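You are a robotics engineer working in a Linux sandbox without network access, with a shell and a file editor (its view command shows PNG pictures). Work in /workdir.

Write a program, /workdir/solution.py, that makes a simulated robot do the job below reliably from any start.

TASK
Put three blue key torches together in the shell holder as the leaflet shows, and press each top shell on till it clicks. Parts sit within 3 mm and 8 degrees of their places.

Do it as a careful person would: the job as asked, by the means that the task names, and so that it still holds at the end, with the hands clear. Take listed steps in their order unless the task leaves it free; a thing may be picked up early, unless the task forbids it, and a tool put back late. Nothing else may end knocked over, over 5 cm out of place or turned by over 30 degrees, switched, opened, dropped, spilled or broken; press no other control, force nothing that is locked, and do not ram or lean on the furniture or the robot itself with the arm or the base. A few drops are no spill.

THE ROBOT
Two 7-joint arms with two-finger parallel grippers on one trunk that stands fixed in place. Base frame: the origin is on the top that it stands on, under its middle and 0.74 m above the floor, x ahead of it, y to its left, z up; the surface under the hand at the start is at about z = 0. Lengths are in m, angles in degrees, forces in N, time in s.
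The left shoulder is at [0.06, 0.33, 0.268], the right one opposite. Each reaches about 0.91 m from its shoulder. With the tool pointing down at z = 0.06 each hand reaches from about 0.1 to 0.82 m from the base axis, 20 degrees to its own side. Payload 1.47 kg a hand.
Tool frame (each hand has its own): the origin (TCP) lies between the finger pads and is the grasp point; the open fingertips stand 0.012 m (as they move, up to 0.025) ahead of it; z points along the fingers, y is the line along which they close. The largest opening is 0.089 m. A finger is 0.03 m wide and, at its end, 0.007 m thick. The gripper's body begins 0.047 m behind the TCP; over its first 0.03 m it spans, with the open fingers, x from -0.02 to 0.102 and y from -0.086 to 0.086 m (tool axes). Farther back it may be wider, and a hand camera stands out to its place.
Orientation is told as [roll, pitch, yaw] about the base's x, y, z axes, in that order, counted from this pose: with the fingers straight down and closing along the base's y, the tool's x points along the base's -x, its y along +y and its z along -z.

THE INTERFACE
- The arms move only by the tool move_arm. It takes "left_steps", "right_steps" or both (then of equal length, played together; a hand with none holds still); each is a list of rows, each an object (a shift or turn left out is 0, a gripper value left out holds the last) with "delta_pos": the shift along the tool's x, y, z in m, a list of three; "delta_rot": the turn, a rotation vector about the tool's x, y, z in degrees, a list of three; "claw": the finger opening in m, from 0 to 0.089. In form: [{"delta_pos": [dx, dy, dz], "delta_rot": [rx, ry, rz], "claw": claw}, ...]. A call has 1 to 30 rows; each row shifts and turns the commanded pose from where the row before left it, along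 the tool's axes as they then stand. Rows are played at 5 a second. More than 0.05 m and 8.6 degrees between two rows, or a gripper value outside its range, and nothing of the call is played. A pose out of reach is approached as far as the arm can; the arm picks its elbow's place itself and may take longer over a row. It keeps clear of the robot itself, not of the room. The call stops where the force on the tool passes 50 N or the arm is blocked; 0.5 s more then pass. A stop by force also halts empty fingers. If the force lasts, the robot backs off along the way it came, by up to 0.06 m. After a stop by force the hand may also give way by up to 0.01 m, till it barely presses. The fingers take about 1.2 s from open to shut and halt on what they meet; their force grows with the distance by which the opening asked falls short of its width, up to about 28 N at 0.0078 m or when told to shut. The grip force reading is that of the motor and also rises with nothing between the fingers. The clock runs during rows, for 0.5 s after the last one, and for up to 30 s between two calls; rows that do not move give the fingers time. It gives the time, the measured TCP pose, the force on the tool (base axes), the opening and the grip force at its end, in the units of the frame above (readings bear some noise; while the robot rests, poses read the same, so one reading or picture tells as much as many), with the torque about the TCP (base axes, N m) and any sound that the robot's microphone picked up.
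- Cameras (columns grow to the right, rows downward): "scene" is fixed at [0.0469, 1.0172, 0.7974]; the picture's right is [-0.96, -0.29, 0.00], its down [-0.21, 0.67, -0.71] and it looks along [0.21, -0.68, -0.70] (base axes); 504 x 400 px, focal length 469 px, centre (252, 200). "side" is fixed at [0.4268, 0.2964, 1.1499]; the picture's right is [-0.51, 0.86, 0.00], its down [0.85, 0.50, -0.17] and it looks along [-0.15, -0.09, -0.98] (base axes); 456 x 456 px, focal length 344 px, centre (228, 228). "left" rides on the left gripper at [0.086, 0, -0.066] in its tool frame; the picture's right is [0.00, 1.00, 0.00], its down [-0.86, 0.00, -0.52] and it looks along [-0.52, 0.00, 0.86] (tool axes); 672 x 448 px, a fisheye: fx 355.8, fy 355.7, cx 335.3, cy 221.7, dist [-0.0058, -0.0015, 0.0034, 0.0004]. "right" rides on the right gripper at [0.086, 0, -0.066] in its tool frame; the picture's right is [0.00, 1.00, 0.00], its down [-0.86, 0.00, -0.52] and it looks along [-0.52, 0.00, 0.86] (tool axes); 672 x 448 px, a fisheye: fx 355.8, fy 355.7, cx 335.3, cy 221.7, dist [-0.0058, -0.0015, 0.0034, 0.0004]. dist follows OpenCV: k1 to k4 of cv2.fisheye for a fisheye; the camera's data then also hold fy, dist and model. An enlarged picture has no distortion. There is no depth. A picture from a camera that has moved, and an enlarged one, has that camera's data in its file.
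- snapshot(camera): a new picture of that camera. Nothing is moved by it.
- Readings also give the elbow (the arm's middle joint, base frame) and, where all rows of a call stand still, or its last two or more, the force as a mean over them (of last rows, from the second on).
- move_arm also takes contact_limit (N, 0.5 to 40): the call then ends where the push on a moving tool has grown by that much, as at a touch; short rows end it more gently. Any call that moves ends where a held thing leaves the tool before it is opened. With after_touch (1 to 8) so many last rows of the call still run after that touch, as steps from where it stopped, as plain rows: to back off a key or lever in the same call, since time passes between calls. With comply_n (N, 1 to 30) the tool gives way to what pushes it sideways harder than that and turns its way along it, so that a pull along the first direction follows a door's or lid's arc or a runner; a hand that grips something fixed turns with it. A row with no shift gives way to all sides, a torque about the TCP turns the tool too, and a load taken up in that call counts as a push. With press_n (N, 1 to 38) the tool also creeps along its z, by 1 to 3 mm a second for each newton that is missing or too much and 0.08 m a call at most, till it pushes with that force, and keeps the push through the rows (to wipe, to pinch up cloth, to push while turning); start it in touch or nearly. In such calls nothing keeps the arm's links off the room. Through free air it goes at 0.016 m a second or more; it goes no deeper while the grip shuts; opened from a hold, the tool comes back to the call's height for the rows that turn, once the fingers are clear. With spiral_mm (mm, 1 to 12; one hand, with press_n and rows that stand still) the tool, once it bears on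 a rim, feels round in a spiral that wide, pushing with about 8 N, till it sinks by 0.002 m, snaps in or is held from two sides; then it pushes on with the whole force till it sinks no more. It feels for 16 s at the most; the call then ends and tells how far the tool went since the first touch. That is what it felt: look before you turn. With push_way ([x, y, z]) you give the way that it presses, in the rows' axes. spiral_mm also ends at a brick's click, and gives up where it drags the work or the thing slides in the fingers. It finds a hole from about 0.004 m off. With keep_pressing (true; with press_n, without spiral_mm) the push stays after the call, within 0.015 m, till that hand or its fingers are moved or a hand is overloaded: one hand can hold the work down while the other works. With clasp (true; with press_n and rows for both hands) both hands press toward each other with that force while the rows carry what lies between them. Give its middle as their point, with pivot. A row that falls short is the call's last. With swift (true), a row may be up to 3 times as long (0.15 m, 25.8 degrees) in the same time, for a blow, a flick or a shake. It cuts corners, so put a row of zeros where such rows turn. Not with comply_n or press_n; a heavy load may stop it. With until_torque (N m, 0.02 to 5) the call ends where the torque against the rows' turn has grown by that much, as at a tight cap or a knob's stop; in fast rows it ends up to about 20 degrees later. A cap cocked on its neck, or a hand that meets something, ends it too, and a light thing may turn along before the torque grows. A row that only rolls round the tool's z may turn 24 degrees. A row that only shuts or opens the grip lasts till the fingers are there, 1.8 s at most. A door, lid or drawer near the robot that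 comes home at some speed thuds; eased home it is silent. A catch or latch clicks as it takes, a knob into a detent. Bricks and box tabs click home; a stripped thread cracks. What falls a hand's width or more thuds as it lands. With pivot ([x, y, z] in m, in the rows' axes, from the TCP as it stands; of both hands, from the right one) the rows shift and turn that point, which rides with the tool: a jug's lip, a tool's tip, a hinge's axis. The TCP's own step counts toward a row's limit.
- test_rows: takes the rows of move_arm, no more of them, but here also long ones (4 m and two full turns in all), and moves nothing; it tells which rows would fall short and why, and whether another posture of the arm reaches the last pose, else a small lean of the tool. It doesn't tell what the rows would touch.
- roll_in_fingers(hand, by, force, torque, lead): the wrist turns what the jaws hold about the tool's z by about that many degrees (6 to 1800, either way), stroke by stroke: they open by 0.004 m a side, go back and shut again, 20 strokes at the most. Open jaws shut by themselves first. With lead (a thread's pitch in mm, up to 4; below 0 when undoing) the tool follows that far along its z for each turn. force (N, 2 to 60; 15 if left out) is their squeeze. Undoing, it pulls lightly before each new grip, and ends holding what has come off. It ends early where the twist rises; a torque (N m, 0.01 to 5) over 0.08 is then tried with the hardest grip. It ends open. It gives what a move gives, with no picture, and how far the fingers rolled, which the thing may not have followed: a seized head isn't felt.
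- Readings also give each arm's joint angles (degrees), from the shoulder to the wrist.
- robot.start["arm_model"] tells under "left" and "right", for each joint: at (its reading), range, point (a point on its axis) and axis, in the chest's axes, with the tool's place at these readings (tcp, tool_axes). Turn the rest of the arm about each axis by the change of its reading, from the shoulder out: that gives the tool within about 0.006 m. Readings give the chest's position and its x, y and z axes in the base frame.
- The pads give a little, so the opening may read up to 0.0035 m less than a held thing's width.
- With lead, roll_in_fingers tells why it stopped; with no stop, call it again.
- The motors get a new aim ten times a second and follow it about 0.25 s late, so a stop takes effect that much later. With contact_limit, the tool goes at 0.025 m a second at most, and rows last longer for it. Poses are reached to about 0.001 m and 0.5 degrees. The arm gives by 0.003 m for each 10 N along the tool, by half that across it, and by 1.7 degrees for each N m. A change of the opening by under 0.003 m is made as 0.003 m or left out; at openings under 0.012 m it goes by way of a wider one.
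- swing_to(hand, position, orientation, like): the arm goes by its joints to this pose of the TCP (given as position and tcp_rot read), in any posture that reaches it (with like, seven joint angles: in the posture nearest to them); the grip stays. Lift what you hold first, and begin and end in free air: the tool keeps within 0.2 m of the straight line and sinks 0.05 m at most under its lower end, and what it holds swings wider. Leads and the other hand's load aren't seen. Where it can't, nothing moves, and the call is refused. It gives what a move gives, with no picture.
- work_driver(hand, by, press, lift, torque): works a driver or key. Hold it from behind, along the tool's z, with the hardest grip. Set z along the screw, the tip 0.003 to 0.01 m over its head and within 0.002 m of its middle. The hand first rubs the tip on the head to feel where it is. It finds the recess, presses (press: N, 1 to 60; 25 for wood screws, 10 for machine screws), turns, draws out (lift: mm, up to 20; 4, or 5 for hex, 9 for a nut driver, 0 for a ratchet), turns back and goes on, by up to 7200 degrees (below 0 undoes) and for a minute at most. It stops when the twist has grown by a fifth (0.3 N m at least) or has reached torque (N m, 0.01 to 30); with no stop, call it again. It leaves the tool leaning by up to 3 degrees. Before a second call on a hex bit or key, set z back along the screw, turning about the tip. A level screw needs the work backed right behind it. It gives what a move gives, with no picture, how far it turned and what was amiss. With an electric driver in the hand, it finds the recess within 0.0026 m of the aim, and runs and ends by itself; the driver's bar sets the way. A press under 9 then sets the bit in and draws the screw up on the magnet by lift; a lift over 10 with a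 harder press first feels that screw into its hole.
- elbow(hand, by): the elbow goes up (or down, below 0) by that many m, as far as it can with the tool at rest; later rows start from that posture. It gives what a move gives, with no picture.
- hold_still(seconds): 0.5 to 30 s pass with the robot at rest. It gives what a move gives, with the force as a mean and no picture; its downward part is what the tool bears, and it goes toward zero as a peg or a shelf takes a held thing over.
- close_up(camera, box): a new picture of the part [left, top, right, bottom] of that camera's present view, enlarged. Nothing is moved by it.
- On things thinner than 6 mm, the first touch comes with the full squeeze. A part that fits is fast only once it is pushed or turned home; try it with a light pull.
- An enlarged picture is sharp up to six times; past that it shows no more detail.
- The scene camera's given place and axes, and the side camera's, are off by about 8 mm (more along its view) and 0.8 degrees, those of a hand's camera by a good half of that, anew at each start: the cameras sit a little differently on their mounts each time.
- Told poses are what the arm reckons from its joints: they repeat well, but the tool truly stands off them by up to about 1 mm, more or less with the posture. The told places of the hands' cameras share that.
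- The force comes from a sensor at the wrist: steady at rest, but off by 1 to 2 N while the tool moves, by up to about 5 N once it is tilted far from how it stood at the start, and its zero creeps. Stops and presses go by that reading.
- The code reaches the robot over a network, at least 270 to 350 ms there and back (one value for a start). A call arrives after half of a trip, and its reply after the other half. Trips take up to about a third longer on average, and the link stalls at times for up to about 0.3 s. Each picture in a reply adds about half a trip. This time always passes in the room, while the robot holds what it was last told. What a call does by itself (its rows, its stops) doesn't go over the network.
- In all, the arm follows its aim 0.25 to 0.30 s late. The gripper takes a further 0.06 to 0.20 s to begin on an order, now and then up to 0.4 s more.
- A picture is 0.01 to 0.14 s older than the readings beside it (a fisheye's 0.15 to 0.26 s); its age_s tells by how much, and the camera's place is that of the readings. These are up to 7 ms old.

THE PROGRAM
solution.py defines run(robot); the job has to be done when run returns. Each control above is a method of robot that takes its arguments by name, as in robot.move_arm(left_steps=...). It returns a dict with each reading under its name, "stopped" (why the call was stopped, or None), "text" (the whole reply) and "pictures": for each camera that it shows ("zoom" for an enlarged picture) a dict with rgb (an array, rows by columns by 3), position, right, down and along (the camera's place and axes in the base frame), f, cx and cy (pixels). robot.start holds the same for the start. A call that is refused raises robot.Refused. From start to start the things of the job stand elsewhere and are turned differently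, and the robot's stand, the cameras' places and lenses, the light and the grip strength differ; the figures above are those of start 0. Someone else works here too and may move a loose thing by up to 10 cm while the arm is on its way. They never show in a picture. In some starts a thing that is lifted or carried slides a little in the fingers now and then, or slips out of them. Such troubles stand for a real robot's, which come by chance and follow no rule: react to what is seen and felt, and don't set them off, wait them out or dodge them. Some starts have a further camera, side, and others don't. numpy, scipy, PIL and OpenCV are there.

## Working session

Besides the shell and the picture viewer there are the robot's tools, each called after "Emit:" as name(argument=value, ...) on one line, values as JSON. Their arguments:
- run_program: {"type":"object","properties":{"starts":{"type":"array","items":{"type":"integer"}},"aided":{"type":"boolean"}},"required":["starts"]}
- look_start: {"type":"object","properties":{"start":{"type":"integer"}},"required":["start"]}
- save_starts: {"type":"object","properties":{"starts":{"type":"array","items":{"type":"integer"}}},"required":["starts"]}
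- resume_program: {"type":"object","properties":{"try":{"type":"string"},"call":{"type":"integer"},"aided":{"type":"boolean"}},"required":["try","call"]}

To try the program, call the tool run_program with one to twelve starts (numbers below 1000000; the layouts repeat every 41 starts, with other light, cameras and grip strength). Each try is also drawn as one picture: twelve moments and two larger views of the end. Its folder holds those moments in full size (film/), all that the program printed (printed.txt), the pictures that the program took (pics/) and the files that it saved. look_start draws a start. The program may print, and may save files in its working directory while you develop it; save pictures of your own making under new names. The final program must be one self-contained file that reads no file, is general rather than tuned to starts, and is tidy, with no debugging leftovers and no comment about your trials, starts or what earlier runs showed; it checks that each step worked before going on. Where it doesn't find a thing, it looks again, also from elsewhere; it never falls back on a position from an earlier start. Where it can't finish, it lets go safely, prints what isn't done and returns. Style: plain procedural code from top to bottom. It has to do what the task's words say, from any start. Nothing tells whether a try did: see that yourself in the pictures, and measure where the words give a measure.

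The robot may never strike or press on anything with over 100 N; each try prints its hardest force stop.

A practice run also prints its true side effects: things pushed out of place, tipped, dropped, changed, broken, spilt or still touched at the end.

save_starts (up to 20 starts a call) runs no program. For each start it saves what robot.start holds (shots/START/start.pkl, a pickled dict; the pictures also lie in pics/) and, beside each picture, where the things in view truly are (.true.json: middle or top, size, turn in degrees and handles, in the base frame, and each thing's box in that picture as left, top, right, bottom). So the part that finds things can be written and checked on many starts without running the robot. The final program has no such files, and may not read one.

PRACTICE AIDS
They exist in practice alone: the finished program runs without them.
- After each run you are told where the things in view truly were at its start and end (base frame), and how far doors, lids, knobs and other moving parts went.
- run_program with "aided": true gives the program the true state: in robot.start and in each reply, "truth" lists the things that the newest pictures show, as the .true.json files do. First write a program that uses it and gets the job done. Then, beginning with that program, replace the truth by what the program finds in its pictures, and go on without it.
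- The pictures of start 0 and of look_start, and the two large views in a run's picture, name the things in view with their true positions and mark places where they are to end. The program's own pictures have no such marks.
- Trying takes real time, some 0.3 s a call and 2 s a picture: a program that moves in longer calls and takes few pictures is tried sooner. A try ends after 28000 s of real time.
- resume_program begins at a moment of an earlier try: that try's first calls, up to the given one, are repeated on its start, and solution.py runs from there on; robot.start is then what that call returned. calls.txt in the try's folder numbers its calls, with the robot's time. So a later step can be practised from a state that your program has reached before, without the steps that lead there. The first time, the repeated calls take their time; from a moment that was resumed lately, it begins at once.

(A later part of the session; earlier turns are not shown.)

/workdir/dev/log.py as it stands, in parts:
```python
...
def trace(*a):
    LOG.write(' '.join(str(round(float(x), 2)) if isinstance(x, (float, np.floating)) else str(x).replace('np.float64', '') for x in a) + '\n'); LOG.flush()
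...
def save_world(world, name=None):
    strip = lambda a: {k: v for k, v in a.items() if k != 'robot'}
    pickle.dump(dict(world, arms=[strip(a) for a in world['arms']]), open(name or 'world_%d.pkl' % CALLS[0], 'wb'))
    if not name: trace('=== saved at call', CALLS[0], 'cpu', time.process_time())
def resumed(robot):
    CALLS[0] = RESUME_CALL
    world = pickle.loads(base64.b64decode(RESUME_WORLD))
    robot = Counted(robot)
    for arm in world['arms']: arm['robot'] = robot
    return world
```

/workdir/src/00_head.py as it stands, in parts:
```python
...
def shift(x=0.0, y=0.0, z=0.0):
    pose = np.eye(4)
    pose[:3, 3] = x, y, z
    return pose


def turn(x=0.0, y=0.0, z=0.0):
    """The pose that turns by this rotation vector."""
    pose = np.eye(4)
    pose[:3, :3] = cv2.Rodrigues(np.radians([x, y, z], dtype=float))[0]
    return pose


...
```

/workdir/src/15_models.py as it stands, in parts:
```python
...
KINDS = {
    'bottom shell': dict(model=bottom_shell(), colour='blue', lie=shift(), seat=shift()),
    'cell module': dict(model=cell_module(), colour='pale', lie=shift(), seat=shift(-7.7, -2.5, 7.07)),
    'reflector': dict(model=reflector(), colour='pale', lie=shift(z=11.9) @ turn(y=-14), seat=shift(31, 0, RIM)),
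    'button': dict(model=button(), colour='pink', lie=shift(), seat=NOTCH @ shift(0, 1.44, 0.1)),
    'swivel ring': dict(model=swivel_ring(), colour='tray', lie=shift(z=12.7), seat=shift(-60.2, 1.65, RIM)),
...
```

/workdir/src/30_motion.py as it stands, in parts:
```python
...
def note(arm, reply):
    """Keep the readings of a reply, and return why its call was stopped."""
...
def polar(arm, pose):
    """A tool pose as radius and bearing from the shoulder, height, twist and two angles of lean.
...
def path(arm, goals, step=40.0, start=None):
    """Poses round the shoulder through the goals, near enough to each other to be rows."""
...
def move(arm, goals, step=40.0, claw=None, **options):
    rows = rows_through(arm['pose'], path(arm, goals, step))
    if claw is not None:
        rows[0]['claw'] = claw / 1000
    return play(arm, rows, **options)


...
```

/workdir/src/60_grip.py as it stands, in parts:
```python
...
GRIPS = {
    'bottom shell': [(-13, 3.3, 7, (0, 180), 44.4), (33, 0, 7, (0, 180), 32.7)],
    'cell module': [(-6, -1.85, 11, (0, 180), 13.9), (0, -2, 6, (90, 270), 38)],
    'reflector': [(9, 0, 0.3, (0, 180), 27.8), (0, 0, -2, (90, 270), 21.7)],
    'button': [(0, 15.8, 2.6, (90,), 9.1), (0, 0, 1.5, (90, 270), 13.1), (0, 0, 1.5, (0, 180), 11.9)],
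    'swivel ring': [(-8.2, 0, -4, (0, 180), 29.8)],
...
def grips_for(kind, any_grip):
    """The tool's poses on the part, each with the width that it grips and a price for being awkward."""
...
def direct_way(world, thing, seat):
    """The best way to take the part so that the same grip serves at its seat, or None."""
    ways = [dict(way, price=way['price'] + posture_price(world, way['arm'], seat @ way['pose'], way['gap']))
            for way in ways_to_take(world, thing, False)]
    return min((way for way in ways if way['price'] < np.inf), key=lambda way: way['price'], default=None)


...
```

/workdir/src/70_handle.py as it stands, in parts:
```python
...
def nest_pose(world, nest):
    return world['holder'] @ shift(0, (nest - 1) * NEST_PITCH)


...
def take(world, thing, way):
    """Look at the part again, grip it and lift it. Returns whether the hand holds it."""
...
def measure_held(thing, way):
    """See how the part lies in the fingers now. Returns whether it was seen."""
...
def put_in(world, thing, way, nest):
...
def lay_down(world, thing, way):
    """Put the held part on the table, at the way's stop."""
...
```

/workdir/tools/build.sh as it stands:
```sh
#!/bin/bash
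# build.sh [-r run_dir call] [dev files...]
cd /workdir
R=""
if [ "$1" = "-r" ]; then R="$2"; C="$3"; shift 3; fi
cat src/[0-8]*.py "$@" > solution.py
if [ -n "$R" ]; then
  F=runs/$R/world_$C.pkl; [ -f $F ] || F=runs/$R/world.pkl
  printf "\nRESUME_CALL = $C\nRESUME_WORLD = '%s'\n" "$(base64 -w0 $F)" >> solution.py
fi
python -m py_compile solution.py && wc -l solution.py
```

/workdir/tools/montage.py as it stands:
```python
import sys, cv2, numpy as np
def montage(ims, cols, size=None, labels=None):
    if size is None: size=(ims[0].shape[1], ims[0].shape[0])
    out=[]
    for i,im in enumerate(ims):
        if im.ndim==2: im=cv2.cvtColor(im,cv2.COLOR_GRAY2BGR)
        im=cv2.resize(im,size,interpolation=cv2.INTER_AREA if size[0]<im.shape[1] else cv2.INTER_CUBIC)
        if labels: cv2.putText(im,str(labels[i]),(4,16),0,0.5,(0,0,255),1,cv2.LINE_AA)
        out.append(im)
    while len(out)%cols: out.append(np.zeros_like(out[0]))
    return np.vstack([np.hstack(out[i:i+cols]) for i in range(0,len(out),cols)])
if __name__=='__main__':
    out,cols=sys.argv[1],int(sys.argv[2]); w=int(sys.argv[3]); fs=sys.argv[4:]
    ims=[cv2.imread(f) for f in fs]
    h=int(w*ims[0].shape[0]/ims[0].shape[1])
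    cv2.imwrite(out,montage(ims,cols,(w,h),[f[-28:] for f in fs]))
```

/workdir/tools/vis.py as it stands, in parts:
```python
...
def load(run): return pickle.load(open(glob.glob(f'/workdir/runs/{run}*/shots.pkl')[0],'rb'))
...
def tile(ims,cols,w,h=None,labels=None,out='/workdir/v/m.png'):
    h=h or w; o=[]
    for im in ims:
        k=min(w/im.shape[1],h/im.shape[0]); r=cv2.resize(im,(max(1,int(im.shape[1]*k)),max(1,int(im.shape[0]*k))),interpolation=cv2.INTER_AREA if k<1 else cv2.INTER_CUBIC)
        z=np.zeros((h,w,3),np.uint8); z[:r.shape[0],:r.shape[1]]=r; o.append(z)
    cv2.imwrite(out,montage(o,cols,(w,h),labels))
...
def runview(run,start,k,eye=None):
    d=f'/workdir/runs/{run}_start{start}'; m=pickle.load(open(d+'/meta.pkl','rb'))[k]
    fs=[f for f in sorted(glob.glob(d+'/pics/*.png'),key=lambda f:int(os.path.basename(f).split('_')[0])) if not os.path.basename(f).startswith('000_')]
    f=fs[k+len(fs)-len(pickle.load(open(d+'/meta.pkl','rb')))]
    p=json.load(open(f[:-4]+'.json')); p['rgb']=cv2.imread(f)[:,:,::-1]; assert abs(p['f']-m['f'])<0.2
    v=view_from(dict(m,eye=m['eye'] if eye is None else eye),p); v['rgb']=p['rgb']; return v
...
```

```bash
cd /workdir; d=$(ls -d runs/*_start0 | tail -1); echo $d; grep -v -e '^\[[0-9]*\] sight' -e '^  found' -e identify $d/log.txt | cut -c1-200; cat $d/printed.txt
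```

```text
runs/014_start0
[0] [1] [2] holder 0.82
holder [388.68 267.42  12.8    0.34   0.48  -0.47] leaflet [511. 262.   0.   0.   0.  -3.]
calibrated right [ 1.42 -3.6  -6.9   0.06 -0.03  0.31 -4.59  3.11 -4.47 -0.23 -0.42  0.39] 0.22
[9] pads [-0.24 -0.26 -0.15  0.07] 0.61
calibrated right [ 0.37 -0.47  0.08 -0.1  -0.08 -0.04  0.02  0.03 -0.07 -0.05 -0.08  0.02] 0.22
calibrated left [-0.56  3.33  3.97  0.18  0.16 -0.51  0.27 -0.82 -0.   -0.08 -0.03  0.03] 0.15
[16] pads [-0.07 -0.51 -0.53  0.43] 0.55
calibrated left [ 0.76 -0.46  0.46 -0.09 -0.18 -0.08 -0.05  0.02 -0.31  0.04 -0.03  0.03] 0.21
holder [384.31 269.82   8.     0.02  -0.08   0.  ] leaflet [505. 265.   0.   0.   0.  -3.]
=== saved at call 74 cpu 39.41
bottom shell 1 [0.0, 0.0, 0.0]
[41]   take bottom shell left [424.02 504.44  -0.41  -0.19  -0.04 121.47] moved [ 0.2  -0.6  -0.59 -0.09  0.58 -0.11] 0.71
    lower 14 [-0.21  0.15 14.19] [-0.1  -0.08 -0.03] [0.2 0.3 0.1] 56.0 None
    lower 5 [ 0.19 -0.05  4.49] [-0.2   0.22 -0.03] [-0.3 -0.2 -0.1] 56.0 None
    lower 0 [-0.31  0.35  0.89] [ 0.4   0.02 -0.03] [0.  0.1 0.1] 56.0 None
  gripped 44.0 22.3 [0.07 0.11 0.19] [-0.31  0.25  0.89]
  lifted 44.0 22.2 [ 0.   0.2 -0.3]
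[42]   held [ 0.24  0.63  0.43 -0.13 -0.02  0.02] 0.62
[43]   nest [-0.77  0.21 -0.41  0.12  0.05 -0.09] 0.75
    lower 16 [ 0.52 -0.81 16.14] [-0.07  0.18  0.23] [ 0.2  0.2 -0.3] 44.0 None
    lower 13 [-0.68  0.19 12.74] [-0.27 -0.33 -0.27] [ 0.  -0.2 -0.2] 44.0 None
    lower 10.5 [ 0.32  0.39 10.74] [ 0.33  0.07 -0.27] [-0.1  0.1 -0.1] 44.0 None
    lower 7.5 [ 0.12 -0.01  6.94] [-0.17  0.07  0.23] [ 0.1  0.  -0.2] 44.0 None
    lower -2 [-0.28  0.09  0.34] [-0.07  0.08  0.23] [0.3 0.4 0.3] 44.0 stopped in row 6 (left hand): the force on the tool changed by as much as was asked; the commanded pose now lies on the row's li
  left 0.34
  opened 48.7 [-0.09  0.08  0.19]
[44]   nest [-0.96  0.27  0.06  0.01  0.02 -0.28] 0.69
[45]   check [-0.08  0.05 -0.06  0.03  0.02  0.02] 0.68
=== saved at call 96 cpu 40.58
cell module 1 [None, None, None, None, 0.0]
[46]   take cell module left [113.61 611.81  -0.69  -0.24   0.1   92.48] moved [ 0.75 -0.03  0.55 -0.56 -0.13 -0.35] 0.87
    lower 14 [ 0.14  0.07 13.9 ] [-0.21  0.02  0.58] [-0.1  0.2  0.1] 25.5 None
    lower 5 [0.14 0.67 4.9 ] [ 0.18 -0.08 -0.42] [-0.2  0.1  0.3] 25.5 None
    lower 0 [-0.56 -0.33  0.4 ] [ 0.18 -0.18  0.08] [0.1 0.2 0. ] 25.5 None
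  gripped 14.0 22.4 [-0.02  0.23  0.05] [-0.56 -0.13  0.1 ]
  lifted 14.0 22.5 [ 0.1  0.3 -0.3]
[47]   held [ 0.36  0.59  0.93 -0.09 -0.71 -0.26] 0.79
[48]   nest [-1.21 -0.34 -0.11  0.05  0.17 -0.43] 0.7
    lower 13 [-0.12  1.02 13.62] [-0.25 -0.02 -0.34] [-0.2  0.1  0.2] 14.0 None
    lower 10 [ 0.18 -0.08  9.72] [ 0.26 -0.12  0.17] [-0.1  0.1  0. ] 14.0 None
    lower 7.5 [ 0.18 -0.18  7.62] [-0.24 -0.02  0.16] [-0.1  0.2  0.1] 14.0 None
    lower 4.5 [ 0.08 -0.08  4.02] [ 0.35 -0.12 -0.33] [-0.1  0.   0.1] 14.0 None
    lower -2 [-0.32 -0.18 -0.38] [-0.14  0.18  0.16] [ 0.  -0.2  0.9] 14.0 stopped in row 5 (left hand): the force on the tool changed by as much as was asked; the commanded pose now lies on the row's
  left -0.38
  opened 18.8 [ 0.09 -0.01  0.23]
[49]   nest [-0.91 -0.42  0.19 -0.17  0.07 -0.47] 0.69
[50]   check [-0.35 -0.36 -0.83  0.05  0.05  0.05] 0.87
=== saved at call 118 cpu 41.52
reflector 1 [None, 1.0, 0.0]
[51]   take reflector left [ 450.84 -147.35   10.45    3.36  -13.64   30.85] moved [-0.82  0.82  0.01 -0.14  0.19  0.04] 0.81
    lower 14 [-0.04 -0.19 13.75] [-0.01 -0.37  0.05] [-0.1  0.2  0.1] 39.2 None
    lower 5 [0.56 0.91 4.85] [0.27 0.23 0.15] [0.1 0.2 0. ] 39.2 None
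    lower 0 [-0.44  0.21 -0.05] [ 0.01  0.14 -0.43] [ 0.   0.2 -0.3] 39.2 None
  gripped 27.2 22.0 [-0.05  0.21 -0.12] [-0.44  0.01 -0.05]
  lifted 27.2 22.0 [0.  0.4 0.2]
[52]   held [ 0.03  0.38  0.27 -0.17 -0.25 -0.61] 0.82
[53]   nest [-0.5  -0.85 -0.13 -0.2   0.13 -0.43] 0.67
    lower 15 [ 0.15 -0.17 14.95] [ 0.29 -0.14  0.22] [-0.2  0.2  0.1] 27.2 None
    lower 12 [-0.15  0.13 12.25] [-0.21  0.06 -0.28] [-0.2  0.1  0. ] 27.2 None
    lower 9.5 [ 0.15 -0.27  9.25] [-0.01 -0.04  0.02] [-0.1  0.4  0.1] 27.2 None
    lower 6.5 [0.05 0.23 7.05] [-0.01 -0.04 -0.08] [-0.1  0.   0.2] 27.2 None
    lower -2 [ 0.55 -0.17  0.35] [-0.01 -0.04  0.02] [0.1 0.3 0.7] 27.2 stopped in row 7 (left hand): the force on the tool changed by as much as was asked; the commanded pose now lies on the row's li
  left 0.35
  opened 33.3 [0.06 0.27 0.25]
[54]   nest [ 0.02  0.18 -0.06 -0.07  0.04 -0.83] 0.67
[55]   check [-0.22 -0.01 -1.29 -1.29 -0.39  0.89] 0.82
=== saved at call 140 cpu 42.84
button 1 [None, None, 0.0]
[56]   take button left [161.13 561.42  -0.54   0.01   0.08  88.26] moved [ 1.09  0.64  0.06 -0.68 -0.72 -0.5 ] 0.88
    lower 14 [-0.46  0.38 13.8 ] [-0.06 -0.04  0.16] [0.  0.4 0.2] 20.7 None
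    lower 5 [-0.16 -0.12  5.4 ] [ 0.04 -0.14  0.16] [-0.2  0.1  0. ] 20.7 None
    lower 0 [ 0.84 -0.02 -0.4 ] [0.04 0.36 0.16] [-0.3  0.2  0. ] 20.7 None
  gripped 8.7 28.0 [-0.14  0.37  0.01] [ 0.84 -0.12 -0.4 ]
  lifted 8.7 28.2 [ 0.1  0.2 -0.2]
[57]   held [ 0.11 -0.64 -0.24  0.55  0.57  0.47] 0.3
[58]   nest [ 0.02  0.18 -0.06 -0.07  0.04 -0.83] 0.0
    lower 11 [ 0.48  0.3  11.66] [0.31 0.19 0.34] [ 0.   0.5 -0.2] 0.0 None
    lower 8 [0.58 0.2  7.76] [-0.08 -0.22 -0.26] [0.3 0.1 0.1] 0.0 None
    lower 5.5 [-0.92 -0.3   5.26] [-0.19 -0.12  0.34] [-0.5  0.2  0. ] 0.0 None
    lower 2.5 [0.58 0.3  2.76] [ 0.32  0.08 -0.16] [-0.2  0.1  0.1] 0.0 None
    lower -2 [-0.12  0.1  -2.14] [-0.38  0.18 -0.16] [-0.1  0.2  0.5] 0.0 None
  left -2.14
  opened 14.0 [-1.58  1.73  0.02]
[59]   nest [ 0.84 -1.18 -0.18 -0.24 -0.07  0.77] 0.71
[60]   check [  0.03  -0.52  -2.6  -13.49   1.36  -7.65] 0.27
=== saved at call 162 cpu 43.76
swivel ring 1 [(0.0), (0.2), (0.3)]
[61]   take swivel ring left [268.35 -40.98  12.14   0.18   0.18   0.07] moved [ 0.08  0.85  0.42 -0.23  0.38 -0.26] 0.77
    lower 14 [-0.62 -0.24 13.65] [-0.38 -0.12  0.27] [ 0.1  0.  -0.1] 41.7 None
    lower 5 [0.08 0.46 4.85] [ 0.32  0.28 -0.13] [-0.1  0.3 -0.3] 41.7 None
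    lower 0 [ 0.38 -0.34  0.15] [ 0.11 -0.12 -0.12] [0.2 0.1 0.1] 41.7 None
  gripped 28.8 21.9 [-0.1   0.24  0.23] [0.38 0.06 0.05]
  lifted 28.8 21.6 [ 0.2  0.1 -0.3]
[62]   held [ 0.14  0.03  0.48 -0.11 -0.15 -0.51] 0.73
[63]   nest [ 0.38 -0.62 -0.32 -0.3   0.06  0.77] 0.73
    lower 11 [-0.06  0.07 10.28] [-0.05  0.25  0.2 ] [ 0.   0.2 -0.1] 28.8 None
    lower 8 [ 0.24 -0.03  8.48] [-0.15 -0.24 -0.4 ] [-0.3  0.3 -0.3] 28.8 None
    lower 5.5 [-0.76 -0.43  4.98] [0.45 0.26 0.2 ] [ 0.   0.2 -0.4] 28.8 None
    lower 2.5 [0.44 0.27 2.38] [-0.25 -0.15  0.1 ] [-0.2  0.5  0. ] 28.8 None
    lower -2 [ 0.94  0.17 -0.32] [-0.25 -0.04 -0.3 ] [-0.3  0.4  0. ] 28.8 stopped in row 3 (left hand): the force on the tool changed by as much as was asked; the commanded pose now lies on the row's
  left -0.32
  opened 34.7 [-0.03  0.38  0.07]
[64]   nest [ 0.37 -0.92  0.02 -0.59  0.08  0.71] 0.79
[65]   check [ 0.91  0.31 -0.47  0.41  0.77  0.46] 0.76
=== saved at call 184 cpu 44.87
top shell 1 [1.0, (0.7), 0.0]
[66]   take top shell left [ 306.43 -169.99  -15.19    0.91    0.24   32.9 ] moved [-0.76  0.23  0.48  0.02 -0.05 -0.01] 0.76
    lower 14 [ 0.32  0.65 13.76] [ 0.17  0.17 -0.2 ] [-0.3  0.4  0. ] 56.0 None
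    lower 5 [-0.48 -0.75  4.66] [-0.23 -0.02  0.3 ] [ 0.   0.2 -0.3] 56.0 None
    lower 0 [0.42 0.65 0.66] [ 0.17  0.07 -0.2 ] [-0.3  0.1  0.2] 56.0 None
  gripped 42.8 19.5 [-0.36  0.51  1.74] [0.62 0.15 1.16]
  lifted 41.7 15.6 [-0.2  0.5 -0.5]
[67]   held [-0.15 -0.31 -1.46 -4.29  0.11 -0.2 ] 0.68
[68]   nest [ 0.97 -1.2   0.05 -0.16  0.04  0.6 ] 0.64
    lower 10.5 [-0.53 -0.09 10.64] [-0.11 -0.16 -0.29] [ 0.   0.3 -0.1] 41.7 None
    lower 7.5 [0.57 0.01 7.24] [0.09 0.49 0.26] [-0.2  0.3 -0.1] 41.7 None
    lower 5.0 [-0.33 -0.19  5.04] [-0.11 -0.05 -0.2 ] [-0.1  0.2 -0.1] 41.7 None
    lower 2.0 [-0.33 -0.29  2.64] [-0.11 -0.01  0.3 ] [-0.4  0.1  0. ] 41.7 None
    lower -2 [ 0.07 -0.19  1.94] [-0.11 -0.01  0.3 ] [-0.3  0.2  0.7] 41.7 stopped in row 3 (left hand): the force on the tool changed by as much as was asked; the commanded pose now lies on the row's
  left 1.94
  pressed [ 0.87  0.71 -0.76] [-7.64  1.32 18.48] 0.13, -0.23, -0.27]
right_torque: [0.05, -0.02, 0.0]
right_finger_gap: 0.0456
right_grasp_force: 0.1
right_joint angles: [-5.7, -52.8, -46.2, 124.5, -35.2, 96.5, 37.4]
right_elbow: [-0.1541, -0.3471, 0.474]
left joints allow a turn about the tool's z of: [190.0, -200.0]
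chest position: [-0.0001, -0.0, 0.2679]
chest axes: [[1.0, 0.0, 0.0002], [0.0, 1.0, 0.0002], [-0.0002, -0.0002, 1.0]]
heard: snap
  opened 49.3 [-0.27  0.21  0.12]
[69]   nest [-0.39 -1.76  1.7  -0.26  0.09  1.6 ] 0.4
[70]   check [ 1.02  0.75 -1.18  0.47  0.05 -1.02] 0.88
=== saved at call 207 cpu 46.39
{'bottom shell': 3, 'cell module': 5, 'reflector': 3, 'button': 3, 'swivel ring': 3, 'top shell': 3}
```

```bash
cd /workdir; python - <<'E'
import sys; sys.path.insert(0,'tools')
from vis import *
ks=(42,43,47,48,52,53,56,57,62,64,67,70)
tile([np.ascontiguousarray(runview('014',0,k)['rgb'][:,:,::-1]) for k in ks],4,400,labels=[str(k) for k in ks])
E
sed -n 141,165p runs/014_start0/calls.txt | tr '\n' ';'; ls runs/014_start0/film
```

```text
141 272.3 s move_arm;142 272.6 s close_up;143 274.4 s move_arm;144 276.0 s move_arm;145 277.4 s move_arm;146 278.8 s move_arm;147 280.4 s move_arm;148 282.2 s move_arm;149 284.3 s move_arm;150 284.6 s close_up;151 285.1 s close_up;152 290.6 s move_arm;153 291.8 s move_arm;154 293.0 s move_arm;155 294.1 s move_arm;156 295.3 s move_arm;157 296.9 s move_arm;158 298.5 s move_arm;159 299.9 s move_arm;160 301.5 s move_arm;161 301.8 s close_up;162 302.5 s close_up;163 307.2 s move_arm;164 307.5 s close_up;165 309.3 s move_arm;00_0s.png
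01_25s.png
02_60s.png
03_83s.png
04_102s.png
05_123s.png
06_157s.png
07_190s.png
08_223s.png
09_267s.png
10_333s.png
11_376s.png
```

View /workdir/v/m.png

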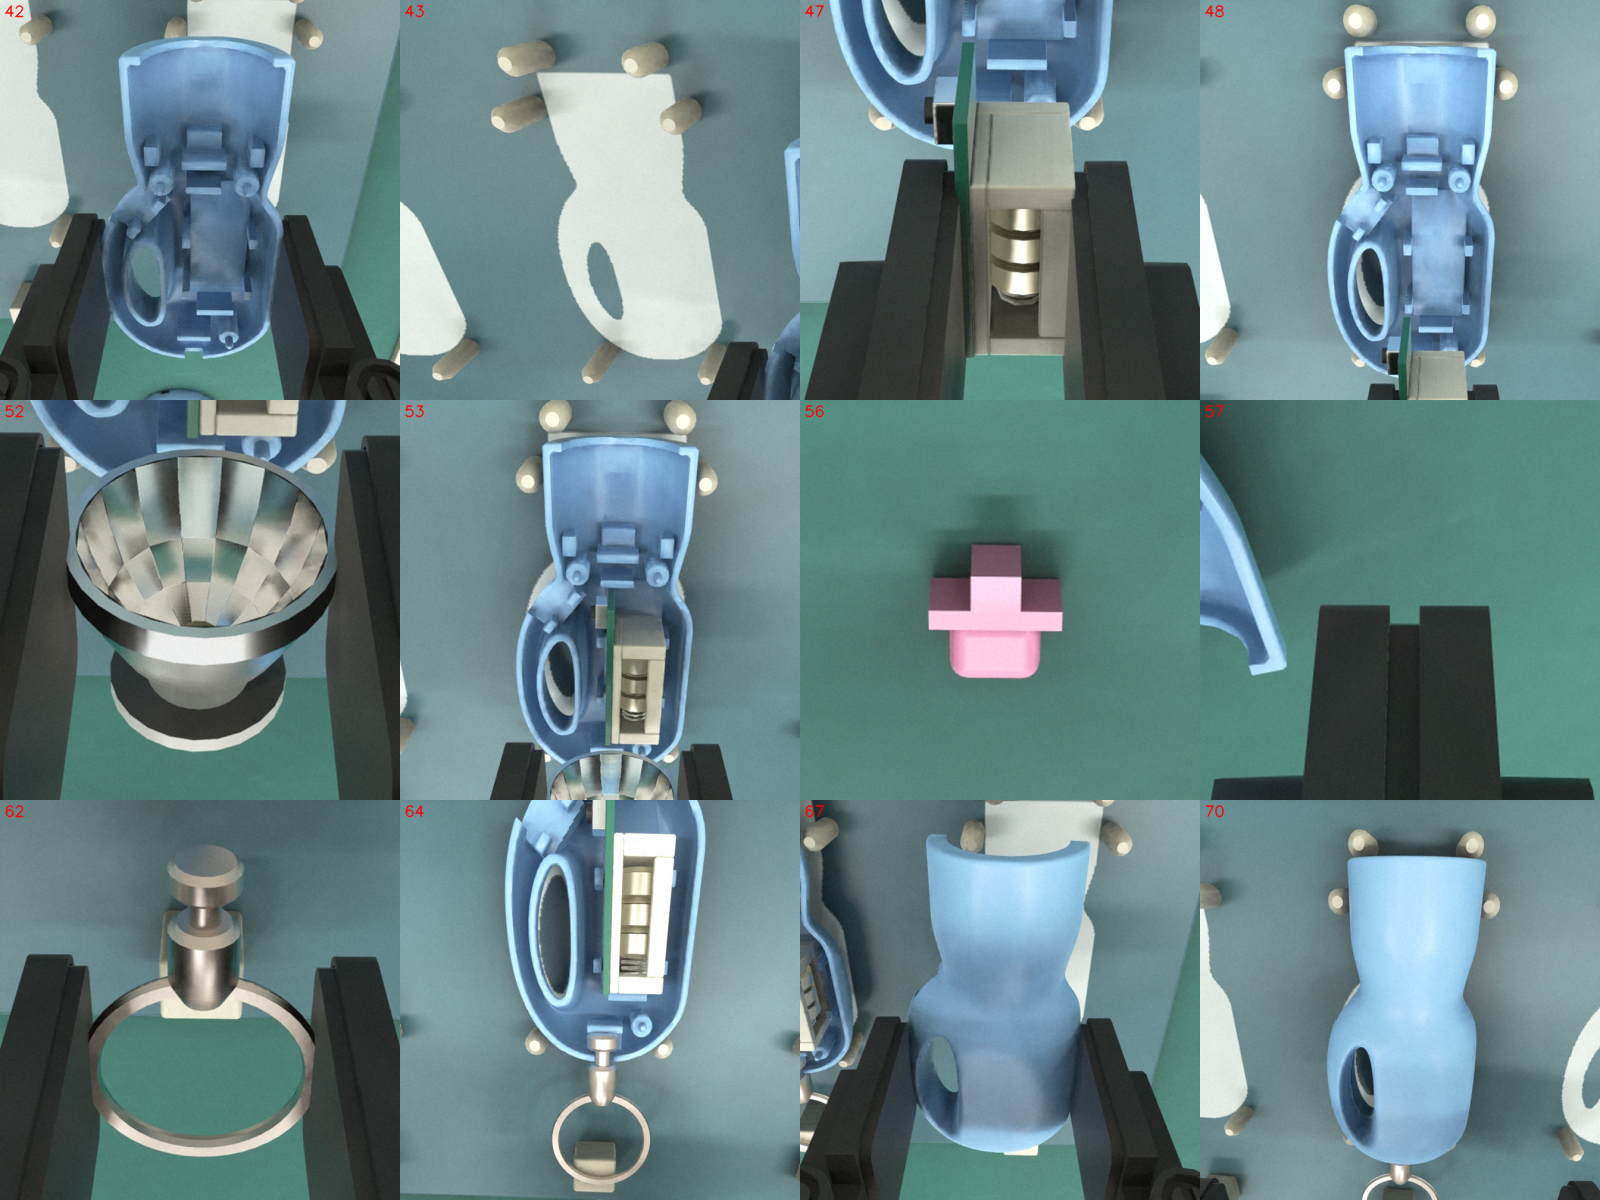

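```bash
cd /workdir; cat > dev/btn.py <<'E'

def run(robot):
    world = resumed(robot)
    kind, nest = 'button', 1
    seat = nest_pose(world, nest) @ KINDS[kind]['seat']
    options = [(direct_way(world, t, seat), t) for t in world['things'] if t['kind'] == kind and 'nest' not in t]
    way, thing = min((o for o in options if o[0]), key=lambda o: o[0]['price'])
    take(world, thing, way); arm = way['arm']
    measure_held(thing, way)
    note(arm, arm['robot'].hold_still(seconds=5)); trace(arm['gap'])
    measure_held(thing, way)
    for d in ((30, 0), (0, 60), (0, -60), (70, 0), (-100, 0)):
        st = move(arm, [shift(*d) @ arm['pose']], 25); trace(d, st, arm['gap'])
        measure_held(thing, way)
        if st: return
    put_in(world, thing, way, nest)
    save_world(world)
E
tools/build.sh -r 014_start0 140 dev/log.py dev/btn.py
```

```text
1258 solution.py
```

Emit:
resume_program(try="014_start0", call=140)

```text
start 0: the program ran to its end; ended at 295 s after 17 calls; force stops 0; side effects: none; picture: runs/015_start0/film.png
truly, at the start (base frame, m): bottom shell middle [0.299, 0.538, 0.01], turned 149.0 degrees; cell module middle [0.462, 0.151, 0.009], turned 101.0 degrees; lamp reflector middle [0.245, 0.347, 0.012], turned -34.0 degrees; large button middle [0.395, 0.118, 0.004], turned 59.0 degrees; swivel ring middle [0.268, 0.071, 0.013], turned 0.0 degrees; bottom shell middle [0.493, 0.687, 0.01], turned -55.0 degrees; cell module middle [0.174, 0.293, 0.009], turned 59.0 degrees; lamp reflector middle [0.161, 0.054, 0.012], turned 130.0 degrees; large button middle [0.161, 0.561, 0.004], turned 88.0 degrees; swivel ring middle [0.268, 0.015, 0.013], turned 0.0 degrees; bottom shell middle [0.421, 0.503, 0.01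], turned 121.0 degrees; cell module middle [0.113, 0.612, 0.009], turned 93.0 degrees; lamp reflector middle [0.451, -0.147, 0.012], turned 31.0 degrees; large button middle [0.148, 0.477, 0.004], turned -86.0 degrees; swivel ring middle [0.268, -0.041, 0.013], turned 0.0 degrees; top shell middle [0.179, 0.201, 0.008], turned -159.0 degrees
truly, at the end (base frame, m): bottom shell middle [0.299, 0.538, 0.01], turned 149.0 degrees; cell module middle [0.462, 0.151, 0.009], turned 101.0 degrees; lamp reflector middle [0.245, 0.347, 0.012], turned -34.0 degrees; large button middle [0.395, 0.118, 0.004], turned 59.0 degrees; swivel ring middle [0.268, 0.071, 0.013], turned 0.0 degrees; bottom shell middle [0.493, 0.687, 0.01], turned -55.0 degrees; cell module middle [0.174, 0.293, 0.009], turned 59.0 degrees; lamp reflector middle [0.161, 0.054, 0.012], turned 130.0 degrees; large button middle [0.302, 0.63, 0.004], turned 177.0 degrees; swivel ring middle [0.268, 0.015, 0.013], turned 0.0 degrees; bottom shell middle [0.384, 0.273, 0.018], turned -1.0 degrees; cell module middle [0.376, 0.267, 0.024], turned -1.0 degrees; lamp reflector middle [0.415, 0.269, 0.024], turned 0.0 degrees; large button middle [0.148, 0.477, 0.004], turned -86.0 degrees; swivel ring middle [0.268, -0.041, 0.013], turned 0.0 degrees; top shell middle [0.179, 0.201, 0.008], turned -159.0 degrees
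```

```bash
cd /workdir; d=$(ls -d runs/*_start0 | tail -1); echo $d; cut -c1-400 $d/log.txt; python - <<'E'
import sys; sys.path.insert(0,'tools')
from vis import *
n=len(pickle.load(open('runs/015_start0/meta.pkl','rb')))
ks=[k for k in (1,2,3,6,7,8,9,11) if k<n]
tile([np.ascontiguousarray(runview('015',0,k)['rgb'][:,:,::-1]) for k in ks],4,400,labels=[str(k) for k in ks])
E
```

```text
runs/015_start0
[0]   take button left [161.12 561.42  -0.51   0.02   0.14  88.27] moved [ 1.09  0.65  0.1  -0.64 -0.68 -0.49] 0.88
    lower 14 [ 0.12  0.57 13.86] [-0.12 -0.1  -0.03] [-0.3  0.4  0.1] 20.7 None
    lower 5 [ 0.12 -0.13  5.76] [-0.12 -0.1  -0.03] [-0.3  0.1 -0.1] 20.7 None
    lower 0 [ 0.22 -0.43 -0.44] [ 0.38  0.2  -0.03] [-0.1  0.3  0. ] 20.7 None
  gripped 8.7 28.1 [-0.1   0.27 -0.01] [ 0.22 -0.33 -0.44]
  lifted 8.7 27.8 [-0.1  0.3 -0.1]
[1]   held [-0.09 -0.37  0.24 -3.57 -0.14 -0.11] 0.58
8.7
[2]   held [ -0.    -0.75   0.55 -12.4   -0.    -0.03] 0.64
(30, 0) None 8.7
[3]   held [-0.01 -0.09  0.03 -0.53 -0.01  0.05] 0.61
(0, 60) None 8.7
[4]   held [ 0.   -0.06  0.04 -0.12 -0.06  0.01] 0.62
(0, -60) stopped in row 3 (left hand): the held thing left the tool; the commanded pose is now the measured one 0.0
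[5]   held [-0.64 -1.6  -0.99  0.84 -0.38 -0.33] 0.28
```

View /workdir/v/m.png

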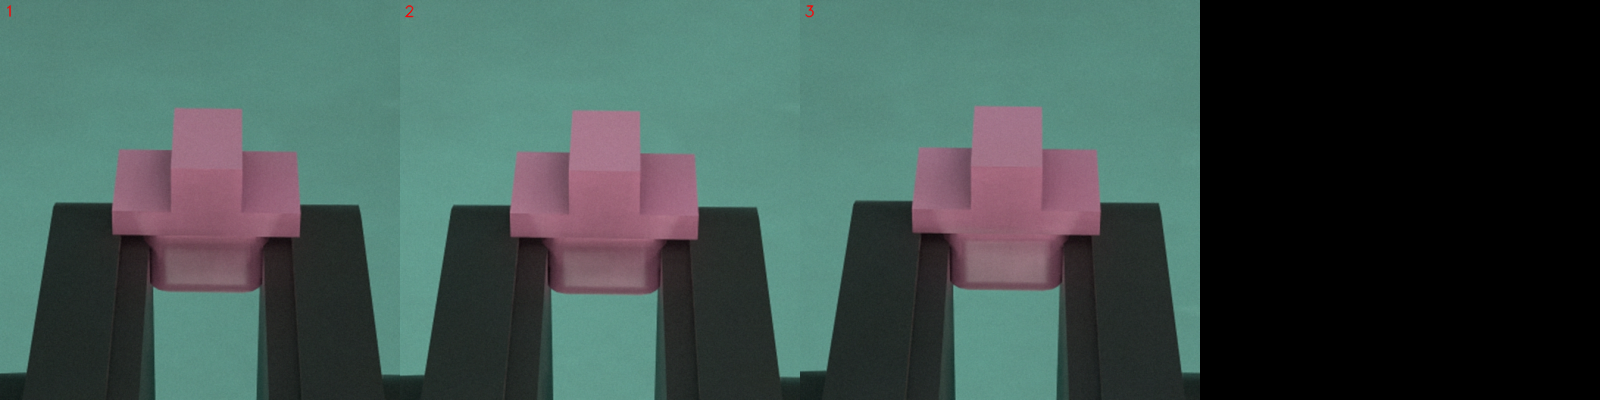

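```bash
cd /workdir; cat > dev/btn.py <<'E'

def run(robot):
    global IN_HAND
    IN_HAND = (1.5, 1.0, 1.0, 6, 10, 6)
    world = resumed(robot)
    thing = [t for t in world['things'] if t['kind'] == 'button' and t['pose'][1, 3] > 550][0]
    arm = world['arms'][0]
    stop = shift(260, 640) @ turn(z=150)
    for spec in [(0, 0, 1.0, (90,), 13.1), (-12.7, 0.05, 0.8, (180,), 11.9), (-12.7, 0.05, 2.2, (180,), 11.9), (0, 15.8, 0.8, (90,), 9.1)]:
        GRIPS['button'] = [spec]
        way = dict(grips_for('button', False)[0], arm=arm, gap=spec[4] + 10, stop=stop)
        trace('GRIP', spec, polar(arm, thing['pose'] @ way['pose']), polar(arm, stop @ way['pose']))
        take(world, thing, way)
        measure_held(thing, way)
        for d in ((0, 60), (0, -60), (70, 0), (-70, 0)):
            st = move(arm, [shift(*d) @ arm['pose']], 30); trace(d, st, arm['gap'])
            if st: return
        lay_down(world, thing, way)
    save_world(world)
E
tools/build.sh -r 014_start0 140 dev/log.py dev/btn.py
```

```text
1260 solution.py
```

Emit:
resume_program(try="014_start0", call=140)

```text
start 0: the program ran to its end; ended at 372 s after 70 calls; force stops 0; side effects: none; picture: runs/016_start0/film.png
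truly, at the start (base frame, m): bottom shell middle [0.299, 0.538, 0.01], turned 149.0 degrees; cell module middle [0.462, 0.151, 0.009], turned 101.0 degrees; lamp reflector middle [0.245, 0.347, 0.012], turned -34.0 degrees; large button middle [0.395, 0.118, 0.004], turned 59.0 degrees; swivel ring middle [0.268, 0.071, 0.013], turned 0.0 degrees; bottom shell middle [0.493, 0.687, 0.01], turned -55.0 degrees; cell module middle [0.174, 0.293, 0.009], turned 59.0 degrees; lamp reflector middle [0.161, 0.054, 0.012], turned 130.0 degrees; large button middle [0.161, 0.561, 0.004], turned 88.0 degrees; swivel ring middle [0.268, 0.015, 0.013], turned 0.0 degrees; bottom shell middle [0.421, 0.503, 0.01], turned 121.0 degrees; cell module middle [0.113, 0.612, 0.009], turned 93.0 degrees; lamp reflector middle [0.451, -0.147, 0.012], turned 31.0 degrees; large button middle [0.148, 0.477, 0.004], turned -86.0 degrees; swivel ring middle [0.268, -0.041, 0.013], turned 0.0 degrees; top shell middle [0.179, 0.201, 0.008], turned -159.0 degrees
truly, at the end (base frame, m): bottom shell middle [0.299, 0.538, 0.01], turned 149.0 degrees; cell module middle [0.462, 0.151, 0.009], turned 101.0 degrees; lamp reflector middle [0.245, 0.347, 0.012], turned -34.0 degrees; large button middle [0.395, 0.118, 0.004], turned 59.0 degrees; swivel ring middle [0.268, 0.071, 0.013], turned 0.0 degrees; bottom shell middle [0.493, 0.687, 0.01], turned -55.0 degrees; cell module middle [0.174, 0.293, 0.009], turned 59.0 degrees; lamp reflector middle [0.161, 0.054, 0.012], turned 130.0 degrees; large button middle [0.287, 0.718, 0.004], turned 148.0 degrees; swivel ring middle [0.268, 0.015, 0.013], turned 0.0 degrees; bottom shell middle [0.384, 0.273, 0.018], turned -1.0 degrees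; cell module middle [0.376, 0.267, 0.024], turned -1.0 degrees; lamp reflector middle [0.415, 0.269, 0.024], turned 0.0 degrees; large button middle [0.148, 0.477, 0.004], turned -86.0 degrees; swivel ring middle [0.268, -0.041, 0.013], turned 0.0 degrees; top shell middle [0.179, 0.201, 0.008], turned -159.0 degrees
```

```bash
cd /workdir; d=$(ls -d runs/*_start0 | tail -1); echo $d; grep -v -e 'lower 14' -e 'lower 5' -e 'lower 4' $d/log.txt | cut -c1-170; python - <<'E'
import sys; sys.path.insert(0,'tools')
from vis import *
n=len(pickle.load(open('runs/016_start0/meta.pkl','rb')))
ks=[k for k in (1,4,7,10) if k<n]
tile([np.ascontiguousarray(runview('016',0,k)['rgb'][:,:,::-1]) for k in ks],4,400,labels=[str(k) for k in ks])
E
```

```text
runs/016_start0
GRIP (0, 0, 1.0, (90,), 13.1) [252.23  66.13  25.54 112.63   0.75  -0.74] [368.92  57.17  26.15 182.83   0.     0.  ]
[0]   take button left [160.96 561.27  -0.72  -0.03   0.23  88.3 ] moved [ 0.94  0.8  -0.12 -0.61 -0.59 -0.45] 0.88
    lower 0 [-0.12  0.16  0.17] [ 0.17  0.32 -0.5 ] [-0.5  0.3  0.2] 22.7 None
  gripped 12.9 19.0 [-0.49  0.1   0.27] [-0.22  0.06  0.27]
  lifted 12.9 18.9 [ 0.   0.4 -0.3]
[1]   held [ 0.18  0.13  0.3   0.11 -0.21  0.03] 0.86
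(0, 60) None 12.9
(0, -60) None 12.9
(70, 0) None 12.9
(-70, 0) None 12.9
[2]   held [ -0.03  -2.5    0.85 -16.27   0.04   0.11] 0.54
    lower -3 [-0.18 -1.22  3.81] [ 0.3  -0.06 -0.02] [-0.3  0.6  0.5] 12.9 stopped in row 3 (left hand): the force on the tool changed by as much as was asked; the comman
  opened 17.9 [-0.34  0.53  0.12]
GRIP (-12.7, 0.05, 0.8, (180,), 11.9) [369.71  55.2   25.92 274.8    0.     0.  ] [369.71  55.2   25.92 274.8    0.     0.  ]
[3]   take button left [258.84 637.64   0.2    0.81  -0.29 149.71] moved [-0.18  2.62  0.2  -0.05 -0.64 -0.29] 0.84
    lower 0 [0.18 0.07 0.63] [ 0.15  0.06 -0.09] [-0.4  0.2 -0.1] 22.1 None
  gripped 11.5 18.6 [-0.37  0.19 -0.1 ] [0.18 0.07 0.73]
  lifted 11.5 18.7 [-0.2  0.2 -0.3]
[4]   held [ 0.17 -0.1   0.53 -0.47  0.05  0.12] 0.72
(0, 60) None 11.5
(0, -60) None 11.5
(70, 0) None 11.5
(-70, 0) None 11.5
[5]   held [-0.07 -0.01 -0.05 -0.15  0.4   0.05] 0.73
    lower -3 [ 0.12 -0.84  0.34] [ 0.14  0.18 -0.38] [-0.3  0.4  0.1] 11.5 stopped in row 5 (left hand): the force on the tool changed by as much as was asked; the comman
  opened 16.8 [-0.26  0.35 -0.12]
GRIP (-12.7, 0.05, 2.2, (180,), 11.9) [369.71  55.2   27.32 274.8    0.     0.  ] [369.71  55.2   27.32 274.8    0.     0.  ]
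[6]   take button left [260.08 639.05   0.4    0.8   -0.27 150.29] moved [-0.54  0.79  0.4  -0.04 -0.62  0.29] 0.83
    lower 0 [-0.23  0.25  0.43] [-0.16 -0.12  0.19] [-0.3  0.2 -0.1] 22.1 None
  gripped 11.5 18.9 [-0.36  0.18 -0.09] [-0.13  0.25  0.43]
  lifted 11.5 19.2 [-0.4  0.4 -0.2]
[7]   held [ 0.12 -0.29  0.29 -0.61  0.58  0.  ] 0.72
(0, 60) None 11.5
(0, -60) None 11.5
(70, 0) None 11.5
(-70, 0) None 11.5
[8]   held [-0.01 -0.01 -0.01  0.03  0.07  0.07] 0.72
    lower -3 [0.11 0.48 0.58] [ 0.17 -0.03  0.13] [-0.2  0.2  0.3] 11.5 stopped in row 5 (left hand): the force on the tool changed by as much as was asked; the commanded
  opened 16.8 [-0.07  0.18 -0.16]
GRIP (0, 15.8, 0.8, (90,), 9.1) [353.14  57.04  25.82 182.96   0.     0.  ] [353.14  57.04  25.82 182.96   0.     0.  ]
[9]   take button left [260.69 639.62  -0.36   0.08   0.18 149.91] moved [-0.79 -0.02 -0.36  0.14 -0.02 -0.09] 0.83
    lower 0 [-0.31  0.5  -0.1 ] [-0.42 -0.05 -0.39] [-0.3  0.3  0.6] 19.3 stopped in row 2 (left hand): the force on the tool changed by as much as was asked; the command
  gripped 9.2 28.6 [-0.16  0.33  0.1 ] [-0.31  0.5  -0.2 ]
  lifted 9.2 27.8 [-0.2  0.5 -0.2]
[10]   held [  0.44  -0.91   0.76 -16.28   0.09   0.09] 0.67
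(0, 60) stopped in row 3 (left hand): the held thing left the tool; the commanded pose is now the measured one 0.0
```

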